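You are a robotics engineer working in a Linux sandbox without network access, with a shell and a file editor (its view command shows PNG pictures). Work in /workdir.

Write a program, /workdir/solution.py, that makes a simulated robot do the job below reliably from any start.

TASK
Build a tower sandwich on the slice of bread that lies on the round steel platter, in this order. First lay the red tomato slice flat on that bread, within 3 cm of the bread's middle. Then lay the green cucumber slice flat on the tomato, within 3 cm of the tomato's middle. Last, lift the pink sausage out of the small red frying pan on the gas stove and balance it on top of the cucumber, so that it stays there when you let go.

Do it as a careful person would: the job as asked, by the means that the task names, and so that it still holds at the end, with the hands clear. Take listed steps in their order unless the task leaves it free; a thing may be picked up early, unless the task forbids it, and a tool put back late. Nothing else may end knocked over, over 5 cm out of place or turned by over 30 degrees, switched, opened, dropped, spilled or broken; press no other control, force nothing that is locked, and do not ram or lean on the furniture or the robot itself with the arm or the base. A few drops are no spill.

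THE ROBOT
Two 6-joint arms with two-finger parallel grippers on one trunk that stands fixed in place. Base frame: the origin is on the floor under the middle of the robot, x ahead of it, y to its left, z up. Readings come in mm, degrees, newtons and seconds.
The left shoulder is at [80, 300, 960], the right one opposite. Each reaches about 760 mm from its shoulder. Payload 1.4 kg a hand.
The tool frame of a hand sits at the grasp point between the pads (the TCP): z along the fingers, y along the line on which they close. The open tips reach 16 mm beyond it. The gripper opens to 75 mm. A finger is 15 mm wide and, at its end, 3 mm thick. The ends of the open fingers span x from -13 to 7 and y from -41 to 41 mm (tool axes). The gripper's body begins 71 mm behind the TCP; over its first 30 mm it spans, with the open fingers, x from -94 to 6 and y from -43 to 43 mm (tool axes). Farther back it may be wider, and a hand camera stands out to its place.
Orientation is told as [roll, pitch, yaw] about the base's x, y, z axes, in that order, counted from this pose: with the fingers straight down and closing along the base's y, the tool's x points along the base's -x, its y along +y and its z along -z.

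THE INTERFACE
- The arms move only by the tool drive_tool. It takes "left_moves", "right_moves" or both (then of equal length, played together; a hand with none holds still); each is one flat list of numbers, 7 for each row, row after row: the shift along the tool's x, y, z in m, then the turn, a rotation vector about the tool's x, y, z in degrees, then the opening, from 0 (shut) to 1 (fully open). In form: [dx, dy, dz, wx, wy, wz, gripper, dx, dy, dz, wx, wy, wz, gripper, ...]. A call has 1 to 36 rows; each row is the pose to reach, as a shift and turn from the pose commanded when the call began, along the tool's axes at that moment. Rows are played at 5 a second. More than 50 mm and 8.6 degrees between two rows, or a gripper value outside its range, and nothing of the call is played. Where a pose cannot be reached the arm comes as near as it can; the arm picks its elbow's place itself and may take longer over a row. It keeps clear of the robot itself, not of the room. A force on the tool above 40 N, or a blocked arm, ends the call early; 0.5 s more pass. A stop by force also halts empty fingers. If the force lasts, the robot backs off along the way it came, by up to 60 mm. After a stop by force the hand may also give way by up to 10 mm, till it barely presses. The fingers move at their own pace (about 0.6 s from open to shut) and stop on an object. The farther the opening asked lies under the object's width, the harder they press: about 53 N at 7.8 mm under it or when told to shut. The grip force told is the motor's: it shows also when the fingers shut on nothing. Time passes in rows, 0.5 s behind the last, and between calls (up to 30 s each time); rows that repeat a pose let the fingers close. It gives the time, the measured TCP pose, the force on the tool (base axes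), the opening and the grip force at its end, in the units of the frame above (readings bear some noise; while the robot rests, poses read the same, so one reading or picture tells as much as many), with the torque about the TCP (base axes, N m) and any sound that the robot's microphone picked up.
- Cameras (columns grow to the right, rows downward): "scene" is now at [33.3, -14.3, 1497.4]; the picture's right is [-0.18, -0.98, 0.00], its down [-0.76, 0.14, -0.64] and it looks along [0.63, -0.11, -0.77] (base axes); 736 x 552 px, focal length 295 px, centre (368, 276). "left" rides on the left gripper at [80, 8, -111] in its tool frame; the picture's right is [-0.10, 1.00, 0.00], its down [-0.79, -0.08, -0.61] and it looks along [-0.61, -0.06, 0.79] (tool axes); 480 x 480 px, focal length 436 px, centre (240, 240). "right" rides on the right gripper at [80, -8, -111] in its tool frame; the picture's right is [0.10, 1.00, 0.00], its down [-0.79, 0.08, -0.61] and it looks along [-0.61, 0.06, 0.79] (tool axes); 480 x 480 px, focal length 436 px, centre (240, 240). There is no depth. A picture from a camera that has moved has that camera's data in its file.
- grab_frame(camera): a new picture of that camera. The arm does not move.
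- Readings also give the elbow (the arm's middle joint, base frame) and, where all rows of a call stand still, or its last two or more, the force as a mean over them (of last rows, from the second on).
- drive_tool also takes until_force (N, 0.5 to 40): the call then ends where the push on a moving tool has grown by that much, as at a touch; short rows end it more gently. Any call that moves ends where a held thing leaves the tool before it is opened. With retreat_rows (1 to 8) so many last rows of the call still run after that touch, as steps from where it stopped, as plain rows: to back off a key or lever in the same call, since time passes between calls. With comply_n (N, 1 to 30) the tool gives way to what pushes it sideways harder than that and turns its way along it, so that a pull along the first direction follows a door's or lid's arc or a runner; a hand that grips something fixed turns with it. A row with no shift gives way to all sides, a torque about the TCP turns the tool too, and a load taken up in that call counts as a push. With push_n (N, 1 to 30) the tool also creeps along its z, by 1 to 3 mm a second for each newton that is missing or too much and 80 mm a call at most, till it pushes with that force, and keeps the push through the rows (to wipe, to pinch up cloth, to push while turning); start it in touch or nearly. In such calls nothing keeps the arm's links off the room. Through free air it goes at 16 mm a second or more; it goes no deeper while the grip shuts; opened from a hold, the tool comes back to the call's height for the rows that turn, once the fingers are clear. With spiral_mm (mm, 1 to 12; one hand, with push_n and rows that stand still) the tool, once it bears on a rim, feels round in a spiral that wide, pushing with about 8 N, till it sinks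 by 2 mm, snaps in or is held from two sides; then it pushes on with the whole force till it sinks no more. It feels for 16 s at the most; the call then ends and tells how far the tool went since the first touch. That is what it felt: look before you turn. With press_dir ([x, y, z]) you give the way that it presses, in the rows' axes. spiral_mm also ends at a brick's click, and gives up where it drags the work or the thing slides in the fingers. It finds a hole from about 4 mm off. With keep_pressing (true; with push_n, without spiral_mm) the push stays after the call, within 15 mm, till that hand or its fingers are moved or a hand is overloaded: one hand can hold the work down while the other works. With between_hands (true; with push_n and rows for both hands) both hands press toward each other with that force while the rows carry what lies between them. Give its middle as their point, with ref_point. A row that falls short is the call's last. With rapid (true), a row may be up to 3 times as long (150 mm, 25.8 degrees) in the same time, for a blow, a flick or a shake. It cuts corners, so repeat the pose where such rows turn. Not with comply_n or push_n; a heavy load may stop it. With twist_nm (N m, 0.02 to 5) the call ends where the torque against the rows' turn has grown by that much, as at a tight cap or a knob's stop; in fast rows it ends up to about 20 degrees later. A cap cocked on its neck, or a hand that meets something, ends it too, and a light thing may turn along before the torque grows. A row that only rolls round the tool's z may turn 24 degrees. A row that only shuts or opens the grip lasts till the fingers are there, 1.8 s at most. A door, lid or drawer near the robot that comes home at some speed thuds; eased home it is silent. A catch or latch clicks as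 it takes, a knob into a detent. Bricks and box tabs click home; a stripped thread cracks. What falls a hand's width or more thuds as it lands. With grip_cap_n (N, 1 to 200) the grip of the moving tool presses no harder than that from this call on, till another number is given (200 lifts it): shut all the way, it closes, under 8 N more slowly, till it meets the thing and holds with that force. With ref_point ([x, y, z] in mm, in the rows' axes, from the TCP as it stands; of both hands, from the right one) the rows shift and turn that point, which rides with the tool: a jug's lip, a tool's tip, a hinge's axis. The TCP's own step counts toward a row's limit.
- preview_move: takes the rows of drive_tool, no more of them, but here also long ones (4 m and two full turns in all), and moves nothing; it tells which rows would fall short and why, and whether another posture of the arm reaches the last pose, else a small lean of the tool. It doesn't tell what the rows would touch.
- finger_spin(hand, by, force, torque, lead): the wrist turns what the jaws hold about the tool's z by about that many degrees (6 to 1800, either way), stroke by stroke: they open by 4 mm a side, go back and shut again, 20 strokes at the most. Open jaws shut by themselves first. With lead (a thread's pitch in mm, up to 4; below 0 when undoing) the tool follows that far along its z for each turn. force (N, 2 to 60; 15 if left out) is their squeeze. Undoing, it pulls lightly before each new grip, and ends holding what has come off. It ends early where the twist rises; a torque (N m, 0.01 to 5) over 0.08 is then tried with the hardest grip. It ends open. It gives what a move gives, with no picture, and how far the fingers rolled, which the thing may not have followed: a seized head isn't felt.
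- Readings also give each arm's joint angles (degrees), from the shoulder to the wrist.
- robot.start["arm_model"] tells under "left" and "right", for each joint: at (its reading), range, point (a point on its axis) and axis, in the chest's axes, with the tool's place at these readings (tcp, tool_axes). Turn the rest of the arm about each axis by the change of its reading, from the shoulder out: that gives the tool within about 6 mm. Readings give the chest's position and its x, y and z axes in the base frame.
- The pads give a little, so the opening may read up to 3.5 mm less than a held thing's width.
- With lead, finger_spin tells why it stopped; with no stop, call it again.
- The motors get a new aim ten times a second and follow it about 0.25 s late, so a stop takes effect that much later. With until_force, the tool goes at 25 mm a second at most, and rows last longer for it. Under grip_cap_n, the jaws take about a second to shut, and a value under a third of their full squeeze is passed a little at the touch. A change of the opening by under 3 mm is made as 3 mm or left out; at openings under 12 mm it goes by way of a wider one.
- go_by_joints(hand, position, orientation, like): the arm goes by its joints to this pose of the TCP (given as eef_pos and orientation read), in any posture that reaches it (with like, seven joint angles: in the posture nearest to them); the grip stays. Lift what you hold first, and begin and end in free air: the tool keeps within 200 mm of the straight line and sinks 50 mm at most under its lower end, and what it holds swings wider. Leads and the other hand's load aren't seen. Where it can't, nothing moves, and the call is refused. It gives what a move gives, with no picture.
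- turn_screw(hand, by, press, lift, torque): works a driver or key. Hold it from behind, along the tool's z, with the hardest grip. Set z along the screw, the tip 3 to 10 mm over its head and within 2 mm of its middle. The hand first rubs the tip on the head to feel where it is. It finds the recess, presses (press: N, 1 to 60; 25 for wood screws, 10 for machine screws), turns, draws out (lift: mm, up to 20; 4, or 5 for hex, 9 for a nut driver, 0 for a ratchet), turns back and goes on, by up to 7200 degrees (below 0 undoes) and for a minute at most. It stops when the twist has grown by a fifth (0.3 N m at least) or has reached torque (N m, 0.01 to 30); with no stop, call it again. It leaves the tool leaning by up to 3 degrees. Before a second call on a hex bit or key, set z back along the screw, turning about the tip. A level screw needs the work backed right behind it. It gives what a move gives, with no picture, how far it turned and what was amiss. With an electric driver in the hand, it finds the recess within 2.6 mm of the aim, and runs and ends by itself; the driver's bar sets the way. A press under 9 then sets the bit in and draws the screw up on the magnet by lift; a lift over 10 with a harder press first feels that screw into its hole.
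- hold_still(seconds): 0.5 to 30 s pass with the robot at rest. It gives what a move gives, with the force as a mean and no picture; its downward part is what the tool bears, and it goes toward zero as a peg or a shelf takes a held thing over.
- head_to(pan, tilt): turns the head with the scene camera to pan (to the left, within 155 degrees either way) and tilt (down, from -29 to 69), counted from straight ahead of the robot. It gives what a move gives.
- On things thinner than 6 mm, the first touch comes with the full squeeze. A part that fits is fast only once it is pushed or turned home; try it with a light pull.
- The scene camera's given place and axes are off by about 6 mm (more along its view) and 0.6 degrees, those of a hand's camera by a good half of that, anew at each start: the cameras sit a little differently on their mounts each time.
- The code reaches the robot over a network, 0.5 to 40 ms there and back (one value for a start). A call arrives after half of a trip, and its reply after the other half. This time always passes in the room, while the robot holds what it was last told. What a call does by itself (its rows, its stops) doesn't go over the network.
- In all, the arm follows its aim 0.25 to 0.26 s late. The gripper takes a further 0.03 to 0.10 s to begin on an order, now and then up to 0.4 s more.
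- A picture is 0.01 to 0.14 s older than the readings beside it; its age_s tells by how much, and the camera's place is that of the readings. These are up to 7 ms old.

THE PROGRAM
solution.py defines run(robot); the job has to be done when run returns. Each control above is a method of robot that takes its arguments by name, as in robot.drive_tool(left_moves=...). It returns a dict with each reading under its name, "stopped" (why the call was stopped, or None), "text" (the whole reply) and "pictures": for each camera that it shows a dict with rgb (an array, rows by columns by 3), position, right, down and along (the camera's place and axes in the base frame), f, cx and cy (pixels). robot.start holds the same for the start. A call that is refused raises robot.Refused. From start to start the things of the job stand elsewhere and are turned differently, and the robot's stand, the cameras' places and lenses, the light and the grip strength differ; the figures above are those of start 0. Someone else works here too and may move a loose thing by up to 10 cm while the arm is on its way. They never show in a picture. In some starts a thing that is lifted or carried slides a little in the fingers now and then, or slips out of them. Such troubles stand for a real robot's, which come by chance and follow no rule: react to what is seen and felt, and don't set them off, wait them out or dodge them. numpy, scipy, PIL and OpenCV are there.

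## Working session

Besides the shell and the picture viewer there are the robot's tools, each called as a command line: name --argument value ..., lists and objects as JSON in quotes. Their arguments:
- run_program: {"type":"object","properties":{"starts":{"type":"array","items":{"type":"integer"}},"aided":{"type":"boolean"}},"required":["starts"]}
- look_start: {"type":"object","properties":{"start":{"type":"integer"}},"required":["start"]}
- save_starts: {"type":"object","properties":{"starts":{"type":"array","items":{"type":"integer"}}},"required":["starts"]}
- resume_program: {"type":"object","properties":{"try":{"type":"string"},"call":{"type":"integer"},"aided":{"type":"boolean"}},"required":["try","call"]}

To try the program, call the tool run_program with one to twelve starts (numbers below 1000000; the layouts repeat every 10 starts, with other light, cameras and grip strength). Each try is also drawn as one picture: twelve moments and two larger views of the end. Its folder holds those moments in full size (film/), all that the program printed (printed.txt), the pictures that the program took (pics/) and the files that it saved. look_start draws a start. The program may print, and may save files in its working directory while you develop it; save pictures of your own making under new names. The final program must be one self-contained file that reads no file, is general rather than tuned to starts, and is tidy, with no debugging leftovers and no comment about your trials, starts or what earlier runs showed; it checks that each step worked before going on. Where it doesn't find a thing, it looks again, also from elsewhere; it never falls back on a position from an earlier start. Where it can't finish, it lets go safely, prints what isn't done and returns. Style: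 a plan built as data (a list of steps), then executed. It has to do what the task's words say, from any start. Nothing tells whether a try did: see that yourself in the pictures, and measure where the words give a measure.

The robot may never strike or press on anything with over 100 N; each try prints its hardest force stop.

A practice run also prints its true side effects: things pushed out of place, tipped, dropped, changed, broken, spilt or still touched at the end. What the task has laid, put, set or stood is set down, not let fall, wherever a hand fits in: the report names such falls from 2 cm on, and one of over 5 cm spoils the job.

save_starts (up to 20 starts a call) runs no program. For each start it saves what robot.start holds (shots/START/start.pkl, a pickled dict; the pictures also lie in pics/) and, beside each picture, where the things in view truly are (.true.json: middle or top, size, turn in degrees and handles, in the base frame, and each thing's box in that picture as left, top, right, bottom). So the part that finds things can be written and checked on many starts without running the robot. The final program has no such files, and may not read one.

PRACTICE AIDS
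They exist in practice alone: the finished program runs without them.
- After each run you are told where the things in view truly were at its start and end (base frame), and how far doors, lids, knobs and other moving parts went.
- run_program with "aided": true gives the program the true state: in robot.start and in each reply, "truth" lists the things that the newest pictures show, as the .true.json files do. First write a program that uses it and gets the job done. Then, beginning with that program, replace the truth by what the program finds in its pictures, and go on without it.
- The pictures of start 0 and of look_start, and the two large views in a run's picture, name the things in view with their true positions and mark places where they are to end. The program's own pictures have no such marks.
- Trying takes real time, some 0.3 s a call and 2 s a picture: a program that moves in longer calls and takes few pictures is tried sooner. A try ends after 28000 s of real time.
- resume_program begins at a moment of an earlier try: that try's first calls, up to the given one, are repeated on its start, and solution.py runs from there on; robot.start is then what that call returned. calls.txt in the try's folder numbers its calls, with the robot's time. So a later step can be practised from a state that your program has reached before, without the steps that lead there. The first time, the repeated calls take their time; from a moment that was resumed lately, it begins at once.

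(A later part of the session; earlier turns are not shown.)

```bash
cd /workdir/dev; ls; wc -l p*.py harness.py; cat p1_things.py p2_vision.py
```

```text
a1.py
above.py
base.py
build.sh
cal.py
cal2.py
cal3.py
col.py
creep.py
data.py
dent.py
desc.py
e1.py
e2.py
e3.py
e4.py
e5.py
e6.py
ev.py
grips.py
grips2.py
harness.py
k1.py
k2.py
lag.py
m1.py
m2.py
m3.py
m4.py
m5.py
mk5.sh
old1
p1_things.py
p2_bak.txt
p2_new.txt
p2_vision.py
p3_arm.py
p4_kitchen.py
p5_cook.py
pics.py
rel.py
rep.py
res.py
sheet.py
show.py
side.py
slip.py
slip2.py
t_depth.py
t_depth2.py
t_far.py
t_fit.py
t_gauge.py
t_plan.py
t_scene.py
t_size.py
tr.py
v1.py
v2.py
  131 p1_things.py
  237 p2_vision.py
  203 p3_arm.py
  149 p4_kitchen.py
  478 p5_cook.py
   17 pics.py
   65 harness.py
 1280 total
"""Builds a tower sandwich: tomato on the bread, cucumber on the tomato, sausage on the cucumber.

The head camera tells roughly where things are, the hand camera guides the last centimetres, and
heights are found by touch. Lengths are in mm, angles in degrees, places in the base frame.
A hand pose is the array [x, y, z, yaw, tilt, lean]: with the last three at zero the fingers point
down; tilt swings them ahead, lean lifts one finger above the other.
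"""
from contextlib import suppress
from dataclasses import dataclass, replace

import cv2
import numpy as np
from scipy.optimize import least_squares
from scipy.spatial.transform import Rotation

UP = np.array([0.0, 0.0, 1.0])


# ---------------------------------------------------------------- the things and the plan

@dataclass(frozen=True)
class Kind:
    """A thing's colour and shape: a flat core of half sides `core`, grown by `radius`.

    The fingers hold it, without harm, at the opening `pinched`.
    """
    name: str
    hue: tuple
    saturation: float
    radius: float
    height: float
    core: tuple = (0.0, 0.0)
    pinched: float = 0.0
    rolls: bool = False
    pale: bool = False

    @property
    def width(self):
        return 2 * (self.radius + self.core[1])

    @property
    def half_length(self):
        return self.radius + self.core[0]

    def surface(self):
        """Points on the thing's outside, about its middle."""
        rings = [(1.0, -1.0), (1.0, 1.0)]
        if self.rolls:
            rings = [(np.cos(a), np.sin(a)) for a in np.linspace(-1.5, 1.5, 11)]
        around = heading(np.arange(4, 360, 8))
        return np.vstack([around * self.radius * spread + np.sign(around) * [*self.core, 0]
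                          + UP * rise * self.height / 2 for spread, rise in rings])


BREAD = Kind("bread", (31, 66), 0.08, 24.0, 2.0, core=(31.0, 31.0), pale=True)
TOMATO = Kind("tomato slice", (0, 13), 0.27, 27.8, 8.0, pinched=50.8)
CUCUMBER = Kind("cucumber slice", (58, 150), 0.11, 20.0, 6.0, pinched=39.9)
SAUSAGE = Kind("sausage", (10.5, 25), 0.2, 9.5, 19.0, core=(30.5, 0.0), pinched=15.8, rolls=True)
JUG = Kind("jug", (-15, 4), 0.25, 32.0, 85.0)
FOOD = (BREAD, TOMATO, CUCUMBER, SAUSAGE)


@dataclass(frozen=True)
class Step:
    """Lay `thing` on `base`, with its middle at most `tolerance` from the middle of the base.

    It is let go `gap` above its base, so that the fingers do not press on the layers beneath.
    """
    thing: Kind
    base: Kind
    tolerance: float
    gap: float


PLAN = [
    Step(TOMATO, BREAD, tolerance=22.0, gap=7.5),
    Step(CUCUMBER, TOMATO, tolerance=16.0, gap=6.0),
    Step(SAUSAGE, CUCUMBER, tolerance=15.0, gap=5.5),
]

# Nominal sizes of the kitchenware; they give first guesses and room to keep, no more.
WORKTOP = 800.0
BOARD_TOP, BREAD_TOP = WORKTOP + 14, WORKTOP + 30
PLATTER_RIM, PLATTER_RADIUS = WORKTOP + 37, 112.0
STOVE_TOP, GRILL_TOP, BACK_ROW_TOP = WORKTOP + 70, WORKTOP + 150, WORKTOP + 330
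PAN_FLOOR, PAN_RIM, PAN_RADIUS = WORKTOP + 93, WORKTOP + 130, 95.0
HANDLE_HEIGHT, HANDLE_END = WORKTOP + 137, 245.0
JUG_TOP, JUG_RADIUS = WORKTOP + 200, 60.0

HOVER_GAP, LOOKING_GAP, RETURN_GAP = 34.0, 15.0, 4.0
STEEPEST_HOVER_VIEW = 42.0
MOST_TRIES = 12


class Trouble(Exception):
    """A part of a step did not work; the step may be tried again."""


def lying_on(kind):
    """The kinds that the plan lays over this one."""
    return [step.thing for index, step in enumerate(PLAN) if kind in [earlier.base for earlier in PLAN[:index + 1]]]


def stack_height(kind):
    """Height of the top of this kind in the finished sandwich."""
    return BREAD_TOP + sum(layer.height for layer in FOOD[1:FOOD.index(kind) + 1])


def heading(yaw):
    """Level unit vector(s) of the given yaw."""
    angle = np.radians(yaw)
    return np.stack([np.cos(angle), np.sin(angle), np.zeros_like(angle)], axis=-1)


def bearing(vector):
    return np.degrees(np.arctan2(vector[..., 1], vector[..., 0]))


def wrap(angle, period=360):
    return (angle + period / 2) % period - period / 2


def apart(a, b):
    """Level distance of two places."""
    return float(np.hypot(a[0] - b[0], a[1] - b[1]))


def grid(*axes):
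    """Every combination of the given values, as one flat array for each axis."""
    return [values.ravel() for values in np.meshgrid(*axes)]


# ---------------------------------------------------------------- seeing

SLANT, FRINGE = 3.0, 0.4


@dataclass
class Sighting:
    """Where a thing was seen; `spread` is the covariance of its middle as the camera sees it."""
    kind: Kind
    middle: np.ndarray
    yaw: float = 0.0
    match: float = 1.0
    spread: np.ndarray = None

    @property
    def top(self):
        return self.middle[2] + self.kind.height / 2

    @property
    def foot(self):
        return self.middle[2] - self.kind.height / 2


class View:
    """A white-balanced picture with its camera. `hidden` marks pixels that may hide a thing."""
    DIRECTIONS = heading(np.arange(0, 360, 10))[:, :2].T

    def __init__(self, picture):
        self.origin = np.array(picture["position"], float)
        self.axes = np.array([picture["right"], picture["down"], picture["along"]], float)
        self.focal = picture["f"]
        self.centre = np.array([picture["cx"], picture["cy"]]) - 0.5
        rgb = cv2.GaussianBlur(picture["rgb"].astype(np.float32), (0, 0), 0.7)
        self.grey = rgb.mean(axis=2)
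        self.washed_out = rgb.min(axis=2) > 232
        hsv = cv2.cvtColor(rgb / self.colour_cast(rgb) / 255, cv2.COLOR_RGB2HSV)
        self.hue, self.saturation, self.value = wrap(hsv[..., 0]), hsv[..., 1], hsv[..., 2]
        self.hidden = np.ones(self.grey.shape, np.uint8)
        self.hidden[1:-1, 1:-1] = 0

    @staticmethod
    def colour_cast(rgb):
        """The colour that the many grey surfaces have in this picture."""
        pixels = rgb[::3, ::3].reshape(-1, 3)
        pixels = pixels[(pixels.min(axis=1) > 45) & (pixels.max(axis=1) < 245)]
        tints = pixels / pixels.mean(axis=1, keepdims=True)
        cast = np.ones(3, np.float32)
        for tolerance in (0.13, 0.08, 0.05):
            near = np.abs(tints - cast).max(axis=1) < tolerance
            if near.sum() > 50:
                cast = np.median(tints[near], axis=0)
        return cast

    def project(self, points):
        local = (points - self.origin) @ self.axes.T
        return self.centre + self.focal * local[..., :2] / np.maximum(local[..., 2:], 1.0)

    def ray(self, pixel):
        return np.append((pixel - self.centre) / self.focal, 1.0) @ self.axes

    def at_height(self, seen, height):
        """The sighting, slid along its line of sight to this height."""
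        ray = seen.middle - self.origin
        return replace(seen, middle=self.origin + ray * (height - self.origin[2]) / ray[2])

    def as_far_as(self, seen, place):
        """The sighting, slid along its line of sight to the distance of this place."""
        ray = seen.middle - self.origin
        ray *= np.linalg.norm(place - self.origin) / np.linalg.norm(ray)
        spread = np.eye(3) * np.linalg.eigvalsh(seen.spread).min()
        return replace(seen, middle=self.origin + ray, spread=spread)

    def sample(self, image, points):
        u, v = np.moveaxis(np.rint(self.project(points)).astype(int), -1, 0)
        return image[np.clip(v, 0, image.shape[0] - 1), np.clip(u, 0, image.shape[1] - 1)]

    def shadow_of(self, points):
        """Mask of the pixels that the convex hull of these points covers."""
        mask = np.zeros_like(self.hidden)
        corners = np.clip(np.rint(self.project(points)), -5000, 5000).astype(np.int32)
        return cv2.fillConvexPoly(mask, cv2.convexHull(corners), 1)

    def coloured(self, kind, scale):
        """Mask of the kind's colour, rid of fringes; `scale` is in pixels per mm."""
        mask = ((self.hue > kind.hue[0]) & (self.hue < kind.hue[1]) & ~self.washed_out
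                & (self.saturation * np.minimum(2 * self.value, 1) > kind.saturation))
        fringe = np.clip(1.2 * scale, 1, 3)
        if kind.pale:
            mask = (mask & (self.value > 0.45)) | (self.grey > 225)
            fringe = 6 * scale
        brush = cv2.getStructuringElement(cv2.MORPH_ELLIPSE, (2 * int(fringe) + 1,) * 2)
        return cv2.morphologyEx(mask.astype(np.uint8), cv2.MORPH_OPEN, brush)

    def find(self, kind, guess, slack, within, cover=(), least=0.5):
        """Things of this kind at most `within` from `guess`, the best match first.

        `slack` tells how sure the guess is, sideways and in height. Kinds in `cover` may hide
        a part of the thing. At least the share `least` of its outline has to match.
        """
        scale = self.focal / np.linalg.norm(guess - self.origin)
        mask = self.coloured(kind, scale)
        hidden = self.hidden.copy()
        for other in cover:
            hidden |= self.coloured(other, scale) & (1 - mask)
        hidden = cv2.dilate(hidden, np.ones((2 * int(1.5 * scale) + 3,) * 2, np.uint8))
        count, labels, stats, _ = cv2.connectedComponentsWithStats(mask)
        sizes = stats[:, cv2.CC_STAT_AREA] / (kind.width * kind.half_length * scale ** 2)
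        blobs = [labels == k for k in range(1, count) if 0.04 < sizes[k] < 12]
        zone = self.shadow_of(guess + kind.surface() * 1.5) > 0
        parts = [blob for blob in blobs if (blob & zone).sum() > 0.5 * blob.sum()]
        if len(parts) > 1:
            blobs.append(np.any(parts, axis=0))
        found = [self.fit(kind, blob, hidden, guess, slack) for blob in blobs]
        found = [seen for seen in found
                 if seen and seen.match >= least and apart(seen.middle, guess) <= within]
        return sorted(found, key=lambda seen: -seen.match)

    def fit(self, kind, blob, hidden, guess, slack):
        """Places the kind's shape so that it reaches as far as the blob in every direction.

        Besides place and yaw, a small slant of the thing and a fringe round the blob are fitted.
        """
        pixels = np.argwhere(blob)[:, ::-1]
        extent = pixels @ self.DIRECTIONS
        outermost = pixels[extent.argmax(axis=0)]
        visible = hidden[outermost[:, 1], outermost[:, 0]] == 0
        if visible.mean() < 0.3:
            return None
        reach = extent.max(axis=0)[visible] + 0.3
        size = np.ptp(extent, axis=0).max()
        noise = 0.45 + 0.008 * size
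        surface = kind.surface()
        expected = np.array([*guess, 0, 0, 0, 0])
        leeway = np.array([slack[0] / 3, slack[0] / 3, slack[1] / 3, np.inf, SLANT, SLANT, FRINGE])

        def turn(state):
            return Rotation.from_euler("zxy", state[3:6], degrees=True)

        def shape(state):
            return state[:3] + turn(state).apply(surface)

        def misfit(state):
            outline = (self.project(shape(state)) @ self.DIRECTIONS[:, visible]).max(axis=0)
            return (outline + state[6] - reach) / noise

        def residuals(state):
            gaps = misfit(state)
            return np.append(np.sign(gaps) * np.sqrt(np.log1p(gaps ** 2)), (state - expected) / leeway)

        ray = self.ray((pixels.min(axis=0) + pixels.max(axis=0)) / 2)
        depths = [2 * kind.half_length * self.focal / size, (guess - self.origin) @ self.axes[2]]
        if ray[2] * (guess[2] - self.origin[2]) > 0:
            depths.append((guess[2] - self.origin[2]) / ray[2])
        yaws = np.arange(0, 180, 15) if kind.core[0] else [0]
        starts = [np.array([*self.origin + depth * ray, yaw, 0, 0, 0]) for depth in depths for yaw in yaws]
        start = min(starts, key=lambda state: np.sum(residuals(state) ** 2))
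        state = start + least_squares(lambda change: residuals(start + change), 0 * start, max_nfev=40).x
        open_to_view = self.shadow_of(shape(state)) > hidden
        if not open_to_view.any() or (blob | self.washed_out)[open_to_view].mean() < 0.35:
            return None
        match = np.sum(np.abs(misfit(state)) < 2.2) / max(visible.sum(), 0.65 * len(visible))
        doubt = (0.03 + 4 / size) * (state[:3] - self.origin)
        spread = np.outer(doubt, doubt) + np.eye(3) * (0.025 * kind.half_length / max(match, 0.1) ** 2) ** 2
        return Sighting(kind, state[:3], state[3], match, spread)

    def find_held(self, expected, within):
        """Finds a thing in the hand, whose distance and yaw are known; dark fingers may hide parts of it.

        Its shape, dipped by several angles, is slid across the picture by up to `within`.
        """
        kind, distance = expected.kind, np.linalg.norm(expected.middle - self.origin)
        scale = self.focal / distance
        evidence = np.where(self.coloured(kind, scale), 1.0, -1.0 * (self.value > 0.36) * ~self.washed_out)
        centre, reach = self.project(expected.middle), int(within * scale)
        best_score, shift = 0.2, None
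        for dip in range(-8, 17, 4):
            turn = Rotation.from_euler("yz", [dip, expected.yaw], degrees=True)
            shape = self.shadow_of(expected.middle + turn.apply(kind.surface()))
            if not shape.any():
                continue
            zone = cv2.dilate(shape, np.ones((2 * int(3 * scale) + 1,) * 2, np.uint8))
            left, top, width, height = cv2.boundingRect(zone)
            pattern = (1.5 * shape - 0.5 * zone)[top:top + height, left:left + width]
            window = np.pad(evidence, reach)[top:top + height + 2 * reach, left:left + width + 2 * reach]
            scores = cv2.matchTemplate(np.float32(window), np.float32(pattern), cv2.TM_CCORR) / np.abs(pattern).sum()
            _, score, _, corner = cv2.minMaxLoc(cv2.GaussianBlur(scores, (0, 0), scale))
            if score > best_score:
                best_score, shift = score, np.array(corner) - reach
        if shift is None:
            return None
        ray = self.ray(centre + shift)
        middle = self.origin + ray * distance / np.linalg.norm(ray)
        return replace(expected, middle=middle, match=best_score, spread=np.eye(3) * 1.5 ** 2)

    def find_rim(self, near, height, radius, within):
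        """Middle and contrast of the level circle with the clearest edge all the way round."""
        steps = np.arange(-within, within + 1, 4.0)
        middles = np.array([[near[0] + x, near[1] + y, height] for x in steps for y in steps
                            if np.hypot(x, y) <= within])
        around = heading(np.arange(0, 360, 6))
        rings = np.array([self.sample(self.grey, middles[:, None] + (radius + offset) * around)
                          for offset in (-5, -2.5, 0, 2.5, 5)])
        contrast = np.quantile(np.ptp(rings, axis=0) / rings.max(axis=0).clip(20), 0.2, axis=1)
        return middles[contrast.argmax()], contrast.max()

    def find_handle(self, pan):
        """Yaw of the red handle that leaves this pan, and the share of it that is red."""
        yaws = np.arange(0, 360, 1.0)
        along = np.linspace(PAN_RADIUS + 30, HANDLE_END - 10, 14)[:, None]
        points = [pan[0], pan[1], HANDLE_HEIGHT] + along * heading(yaws)[:, None]
        red = (self.hue > -20) & (self.hue < 5) & (self.saturation > 0.45)
        share = self.sample(red, points).mean(axis=1)
        best = share >= 0.9 * share.max()
        return bearing(heading(yaws[best]).mean(axis=0)), share.max()


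class Gauge:
    """Joins what the cameras tell of the hand position at which the load rests on its base.

    Each reading compares the two things within one picture, so that the errors of that camera's
    own place drop out. A camera's newest reading replaces its last.
    """

    def __init__(self, guess):
        self.readings = {"guess": (guess, np.diag([40.0, 40.0, 8.0]) ** 2)}

    def note(self, camera, hand, held, base):
        way = base.middle - held.middle + UP * (base.kind.height + held.kind.height) / 2
        spread = held.spread + base.spread + np.eye(3) * (0.05 * (held.middle[2] - base.middle[2])) ** 2
        self.readings[camera] = hand[:3] + way, spread

    def position(self):
        places, spreads = map(np.array, zip(*self.readings.values()))
        weights = np.linalg.inv(spreads)
        return np.linalg.solve(weights.sum(axis=0), np.einsum("nij,nj->i", weights, places))
```

```bash
cd /workdir/dev; cat p3_arm.py p4_kitchen.py
```

```text
# ---------------------------------------------------------------- the arms

FINGERS_DOWN = np.diag([-1.0, 1.0, -1.0])
FULL_OPENING, FINGER_STEP = 75.0, 3.2
LEAST_GRIP, FIRM_GRIP = 0.7, 2.2
HAND_CAMERA = np.array([80.0, 0.0, -111.0])


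def make_poses(places, yaw, tilt, lean):
    angles = np.stack(np.broadcast_arrays(yaw, tilt, lean), axis=-1)
    return np.concatenate(np.broadcast_arrays(places, angles), axis=-1).astype(float)


def tool_axes(poses):
    """The tool's axes, as columns, at the given pose(s)."""
    angles = poses[..., [3, 5, 4]] * [1, 1, -1]
    return Rotation.from_euler("ZXY", angles, degrees=True).as_matrix() @ FINGERS_DOWN


def on_hand(poses, points):
    """Where these tool-frame points are at the given pose(s)."""
    return poses[..., None, :3] + points @ np.swapaxes(tool_axes(poses), -1, -2)


def shifted(poses, shift):
    return np.concatenate([poses[..., :3] + shift, poses[..., 3:]], axis=-1)


def raised(poses, rise, back=0.0):
    """Poses lifted in the plane of the pads; a tilted hand draws back by the share `back`."""
    yaw, tilt, lean = np.moveaxis(poses[..., 3:, None], -2, 0)
    way = (UP + np.tan(np.radians(lean)) * heading(yaw[..., 0] - 90)
           - back * np.sin(np.radians(tilt)) * heading(yaw[..., 0]))
    return shifted(poses, rise * way)


def finger_corners(opening, side):
    """Tool-frame corners of one finger: its tip's two first, then those of its root."""
    inner = opening / 2
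    return np.array([[7, inner + 2, 16], [-8, inner + 2, 16], [6, inner + 27, -60], [-90, inner + 27, -60],
                     [6, inner, -60], [-90, inner, -60]]) * [1, side, 1]


def hand_shape(opening):
    """Balls (x, y, z, radius in the tool frame) that outline the right hand and its camera."""
    edges = [((0, -4, -140, 8), (87, -9, -120, 8)), ((-44, 0, -125, 35), (-44, 0, -195, 45))]
    for side in (-1, 1):
        front, rear, front_root, rear_root = np.c_[finger_corners(opening, side)[:4], np.zeros(4)]
        edges += [(front, front_root), (rear, rear_root), (front_root, rear_root),
                  (front_root, (6, 43 * side, -100, 0)), (rear_root, (-94, 43 * side, -100, 0)),
                  ((2, 39 * side, -97, 4), (2, 0, -97, 4))]
    return np.vstack([np.linspace(a, b, 7) for a, b in edges] + [(87, -9, -120, 19)])


class Linkage:
    """The arm's joints, to tell which poses it reaches."""
    JOINTS = [0, 1, 3, 4, 5, 6]
    ELBOW = 2

    def __init__(self, start, side):
        model = start["arm_model"][side]
        chest, axes = np.array(start["chest position"]), np.array(start["chest axes"])
        self.rest, self.limits, pivots, hinges = (np.array(model[key])[self.JOINTS]
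                                                  for key in ("at", "range", "point", "axis"))
        self.pivots = chest + pivots @ axes
        self.hinges = hinges @ axes / np.linalg.norm(hinges, axis=1, keepdims=True)
        self.tcp = chest + np.array(model["tcp"]) @ axes
        self.tool = Rotation.from_matrix((np.array(model["tool_axes"]) @ axes).T).as_matrix()
        self.base = self.pivots[0] * [1, 1, 0]

    def forward(self, angles):
        """The TCP, the tool's axes and the Jacobian for each row of joint angles."""
        turn, shift = np.tile(np.eye(3), (len(angles), 1, 1)), np.zeros((len(angles), 3))
        pivots, hinges = [], []
        for pivot, hinge, change in zip(self.pivots, self.hinges, np.radians(angles - self.rest).T):
            pivots.append(turn @ pivot + shift)
            hinges.append(turn @ hinge)
            turn = turn @ Rotation.from_rotvec(change[:, None] * hinge).as_matrix()
            shift = pivots[-1] - turn @ pivot
        tcp = turn @ self.tcp + shift
        jacobian = np.concatenate([np.cross(hinges, tcp - np.array(pivots)), 200 * np.array(hinges)], axis=2)
        return tcp, turn @ self.tool, jacobian.transpose(1, 2, 0)

    def reaches(self, poses, spare):
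        """Which poses are reached with `spare` degrees left in each joint and a bent elbow."""
        low, high = self.limits[:, 0] + spare, self.limits[:, 1] - spare
        low[self.ELBOW] = 15 + 3.5 * spare
        angles = np.tile(self.rest, (len(poses), 1))
        angles[:, 0] += self.hinges[0, 2] * (bearing(poses[:, :3] - self.base) - bearing(self.tcp - self.base))
        wanted = tool_axes(poses)
        for _ in range(16):
            tcp, tool, jacobian = self.forward(angles)
            twist = Rotation.from_matrix(wanted @ tool.transpose(0, 2, 1)).as_rotvec()
            error = np.c_[poses[:, :3] - tcp, 200 * twist]
            transposed = jacobian.transpose(0, 2, 1)
            step = np.linalg.solve(transposed @ jacobian + 100 * np.eye(6), transposed @ error[..., None])[..., 0]
            step /= np.maximum(1, 2.5 * np.abs(step).max(axis=1, keepdims=True))
            angles = np.clip(angles + np.degrees(step), low, high)
        return np.linalg.norm(error, axis=1) < 1


class Arm:
    """Drives one arm. `aim` is the pose last commanded, `pose` the one last measured."""

    def __init__(self, robot, side):
        self.robot, self.side = robot, side
        self.linkage = Linkage(robot.start, side)
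        self.base = self.linkage.base
        self.read(robot.start)
        self.aim, self.opening = self.pose, FULL_OPENING

    def read(self, reply):
        turn = Rotation.from_euler("xyz", reply[f"{self.side}_orientation"], degrees=True)
        yaw, lean, pitch = turn.as_euler("ZXY", degrees=True)
        self.pose = np.array([*reply[f"{self.side}_eef_pos"], yaw, -pitch, lean])
        self.width, self.squeeze = reply[f"{self.side}_width"], reply[f"{self.side}_gripper_force"]

    def azimuth(self, places):
        return bearing(places[..., :3] - self.base)

    def drive(self, *path, stride=30.0, rest=0, **options):
        """Moves the aim through these poses, and rests there for `rest` rows."""
        poses = [self.aim]
        for pose in path:
            change = np.abs(pose - poses[-1])
            rows = max(np.linalg.norm(change[:3]) / stride, change[3:].sum() / 8, 1)
            poses += list(np.linspace(poses[-1], pose, int(np.ceil(rows)) + 1)[1:])
        poses = np.array(poses[1:] + poses[-1:] * rest)
        for batch in np.array_split(poses, int(np.ceil(len(poses) / 36))):
            axes = tool_axes(self.aim)
            rows = np.c_[(batch[:, :3] - self.aim[:3]) @ axes / 1000,
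                         Rotation.from_matrix(axes.T @ tool_axes(batch)).as_rotvec(degrees=True),
                         np.full(len(batch), self.opening / FULL_OPENING)]
            reply = self.robot.drive_tool(**{f"{self.side}_moves": rows.ravel().tolist()}, **options)
            self.read(reply)
            self.aim = batch[-1]
            if reply["stopped"] or "out of reach" in reply["text"]:
                self.aim = self.pose
            if reply["stopped"]:
                raise Trouble(reply["stopped"].split(";")[0])

    def set_opening(self, opening, rest=2):
        """Moves the fingers alone. A soft thing that gives between them may stop the call; it is then repeated."""
        aim, self.opening = self.aim, float(np.clip(opening, 0, FULL_OPENING))
        for _ in range(2):
            with suppress(Trouble):
                return self.drive(aim, rest=rest)

    def pinch(self, kind):
        """Closes the fingers on a soft thing, only as far as it takes to hold it; tells if they do."""
        for steps in (3, 2, 1, 0):
            self.set_opening(kind.pinched + steps * FINGER_STEP)
            if self.squeeze > FIRM_GRIP:
                break
        return any(self.holds() for _ in range(2)) and self.width < kind.pinched + 2 * FINGER_STEP

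    def holds(self):
        """Whether the fingers feel something between them; if in doubt, they close a step more."""
        if self.squeeze < LEAST_GRIP:
            self.set_opening(self.opening - FINGER_STEP)
        return self.squeeze >= LEAST_GRIP and self.width > FINGER_STEP

    def descend(self, pose, beyond=0.0):
        """Lowers the hand in small steps to this pose, or up to `beyond` past it; tells if it was stopped.

        A stopped hand is left resting lightly on what it met. The farther the arm is stretched,
        the longer the hand may stick even in free air.
        """
        self.drive(self.aim + raised(pose, np.clip(self.pose[2] - pose[2], 5, 16)) - self.pose)
        lowest, patience = pose[2] - beyond, 3 + apart(pose, self.base) / 62
        trail = [(self.aim[2], self.pose[2])]
        while self.pose[2] > lowest + 0.7 and len(trail) < 30:
            drift = raised(pose, self.pose[2] - pose[2]) - self.pose
            steering = 0.6 if self.pose[2] > pose[2] + 5 or not beyond else 0.2
            step = np.clip(self.pose[2] - lowest, 1.5, 3.0)
            self.drive(raised(self.aim + steering * drift * [1, 1, 0, 0, 0, 0], -step))
            trail.append((self.aim[2], self.pose[2]))
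            earlier = np.array([entry for entry in trail if entry[0] > self.aim[2] + patience - 0.5])
            lag = self.pose[2] - self.aim[2]
            if len(earlier) and self.pose[2] > earlier[:, 1].min() - 2 and lag > patience / 2:
                free_lag = np.clip(np.median(earlier[:, 1] - earlier[:, 0]), 2.5, lag)
                self.drive(raised(self.aim, lag - free_lag + 0.5))
                return True
        return False

    def touch_down(self, pose):
        """Sets the fingertips lightly on the hard surface near this pose."""
        if not self.descend(pose, beyond=24):
            raise Trouble("the fingers met nothing where they should have touched down")

    def ease_down(self, pose):
        """Lowers the hand to this pose in free air; it backs off if it meets anything."""
        if self.descend(pose):
            self.drive(raised(self.aim, 5))

    def drawn_in(self, azimuth, tilt=0.0):
        """Pose(s) near the arm's foot and high above the worktop."""
        return make_poses(self.base + 235 * heading(azimuth) + UP * 1020, azimuth, tilt, 0.0)

    def swing(self, azimuth, tilt=0.0):
        """Turns the drawn-in arm to this azimuth."""
        self.drive(*self.drawn_in(np.linspace(self.azimuth(self.aim), azimuth, 10)[1:], tilt), rest=1)

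# ---------------------------------------------------------------- the room to move in

@dataclass
class Obstacle:
    """All that lies within `radius` of a level line, or of a ring round it, between two heights."""
    start: np.ndarray
    end: np.ndarray
    top: float
    radius: float = 0.0
    ring: float = 0.0
    bottom: float = 0.0

    def distance(self, points):
        line, offset = (self.end - self.start)[:2], points[..., :2] - self.start[:2]
        along = np.clip(offset @ line / max(line @ line, 1), 0, 1)
        beside = np.abs(np.linalg.norm(offset - along[..., None] * line, axis=-1) - self.ring) - self.radius
        above = np.maximum(points[..., 2] - self.top, self.bottom - points[..., 2])
        return np.hypot(beside.clip(0), above.clip(0)) + np.maximum(beside, above).clip(max=0)


def outline_of(seen):
    kind = seen.kind
    half = (kind.core[0] - kind.core[1]) * heading(seen.yaw)
    return Obstacle(seen.middle - half, seen.middle + half, seen.top, kind.radius + 1.2 * kind.core[1])


class Kitchen:
    """What has been seen where, and how much room it leaves the arm."""

    def __init__(self, base):
        self.base = base
        self.things = {}
        self.misses, self.vacated = [], []
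        self.platter = self.pan = self.stove = self.lookout = None
        self.handle_yaw = 180.0

    def in_pan(self, place):
        return self.pan is not None and apart(place, self.pan) < PAN_RADIUS

    def on_stove(self, place):
        return self.stove is not None and place[0] > self.stove[0] - 138 and -330 < place[1] - self.stove[1] < 150

    def on_platter(self, place):
        return self.platter is not None and apart(place, self.platter) < PLATTER_RADIUS

    def lies_near(self, kind, place, radius):
        """Whether a part of the thing is known to lie within `radius` of this place."""
        return kind in self.things and outline_of(self.things[kind]).distance(place * [1, 1, 0]) < radius

    def free_spot(self):
        """The roomiest of the places on the board that a thing has been taken from."""
        if not self.vacated:
            raise Trouble("no free spot is known")
        return max(self.vacated, key=lambda spot: min(apart(spot, seen.middle) for seen in self.things.values()))

    def note(self, view, seen):
        """Takes a new sighting of a known thing, and of the pan if it lies in there."""
        last = self.things[seen.kind].middle
        if self.in_pan(last):
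            near = self.pan + (seen.middle - last) * (apart(seen.middle, last) < 45)
            rim = seen.foot + PAN_RIM - PAN_FLOOR
            pan, contrast = view.find_rim(near, rim, PAN_RADIUS, 24)
            pan = pan if contrast > 0.2 else np.append(near[:2], rim)
            # The fingertips' height is off by about half as much as that of a view from farther back.
            excess = UP * (seen.foot - PAN_FLOOR) / 2
            self.pan, seen = pan - excess, replace(seen, middle=seen.middle - excess)
        self.things[seen.kind] = seen

    def candidates(self, view, kind, foot, height_slack, **options):
        """Sightings before the arm, or near where the thing was; those that came to nothing come last."""
        place, within = (self.things[kind].middle, 140) if kind in self.things else (self.base + [380, 0, 0], 480)
        guess = np.append(place[:2], foot + kind.height / 2)
        found = view.find(kind, guess, (np.inf, height_slack), within, **options)
        return sorted((seen for seen in found if seen.middle[0] > self.base[0] + 90), key=lambda seen: -seen.match
                      + 0.25 * sum(kind is missed.kind and apart(seen.middle, missed.middle) < 25
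                                   for missed in self.misses))

    def recognise(self, view, kind, height_slack):
        """Finds a thing anywhere in the view, and notes the platter or pan that it lies on."""
        if kind is BREAD:
            slices = [(seen, *view.find_rim(seen.middle, PLATTER_RIM, PLATTER_RADIUS, 40))
                      for seen in self.candidates(view, kind, BREAD_TOP - kind.height, height_slack)]
            seen, platter, contrast = max(slices, key=lambda entry: entry[2], default=(None, None, 0))
            if contrast < 0.1:
                return None
            self.platter = platter
            return seen
        if kind is SAUSAGE:
            for seen in self.candidates(view, kind, PAN_FLOOR, height_slack):
                pan, contrast = view.find_rim(seen.middle, PAN_RIM, PAN_RADIUS, 64)
                handle_yaw, redness = view.find_handle(pan)
                if contrast > 0.15 and redness > 0.6:
                    self.pan, self.handle_yaw = pan, handle_yaw
                    self.stove = pan if self.stove is None else self.stove
                    return seen
            if self.pan is None:
                return None
        found = self.candidates(view, kind, BOARD_TOP - 7, height_slack, cover=lying_on(kind),
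                                least=0.3 if kind is JUG else 0.7)
        return self.settled(view, found[0]) if found else None

    def settled(self, view, seen):
        """Slides a sighting along its line of sight onto the first raised support that this meets."""
        for foot, holds in ((PAN_FLOOR, self.in_pan), (STOVE_TOP, self.on_stove), (BREAD_TOP, self.on_platter)):
            slid = view.at_height(seen, foot + seen.kind.height / 2)
            if seen.kind is not JUG and holds(slid.middle):
                return slid
        return seen

    def obstacles(self, ignoring):
        """The arms' own feet, the watching hand, the kitchenware, and the food but for `ignoring`."""
        platter, pan, found = self.platter, self.pan, []
        for foot in (self.base, self.base * [1, -1, 1]):
            found += [Obstacle(foot, foot, 1010, 70), Obstacle(foot + [0, -60, 0], foot + [0, 60, 0], 865, 112)]
        if self.lookout is not None:
            tip, wrist = on_hand(self.lookout, np.array([[0, 0, 0], [0, 0, -260]]))
            found.append(Obstacle(tip, wrist, np.inf, 60, bottom=tip[2] - 35))
        if platter is not None:
            found.append(Obstacle(platter, platter, PLATTER_RIM, ring=PLATTER_RADIUS))
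        if pan is not None:
            found.append(Obstacle(pan, pan, pan[2], 3, ring=PAN_RADIUS - 3))
            for start, rise in ((PAN_RADIUS + 10, 4), (PAN_RADIUS + 55, 13), (PAN_RADIUS + 80, 21)):
                ends = pan + np.outer([start, HANDLE_END], heading(self.handle_yaw))
                found.append(Obstacle(*ends, pan[2] + rise, 12, bottom=pan[2] - 20))
            for start, end, top in (((-138, 150), (-138, -330), STOVE_TOP), ((-123, 154), (-123, 700), GRILL_TOP),
                                    ((-123, 154), (200, 154), GRILL_TOP), ((-50, 165), (-50, 700), BACK_ROW_TOP),
                                    ((-123, -330), (-123, -800), BACK_ROW_TOP)):
                found.append(Obstacle(self.stove[:2] + start, self.stove[:2] + end, top))
            found.append(Obstacle(self.stove + [20, 0, 0], self.stove + [20, -200, 0], STOVE_TOP, 145))
        for kind, seen in self.things.items():
            if kind is JUG:
                found.append(Obstacle(seen.middle, seen.middle, JUG_TOP, JUG_RADIUS))
            elif kind not in ignoring:
                found.append(outline_of(seen))
        return found

    def clearance(self, poses, balls, ignoring=(), floor=WORKTOP):
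        """The least room round these tool-frame balls at each pose."""
        points = on_hand(poses, balls[:, :3])
        gaps = [obstacle.distance(points) for obstacle in self.obstacles(ignoring)] + [points[..., 2] - floor]
        return (np.min(gaps, axis=0) - balls[:, 3]).min(axis=-1)

    def in_sight(self, cameras, seen):
        """Whether no kitchenware stands between each camera and the ends of the thing."""
        ends = seen.middle + np.outer([-1, 1], seen.kind.half_length * heading(seen.yaw))
        lines = np.linspace(ends, cameras[:, None], 30)[2:]
        return np.min([obstacle.distance(lines) for obstacle in self.obstacles(FOOD)], axis=(0, 1, 3)) > 5
```

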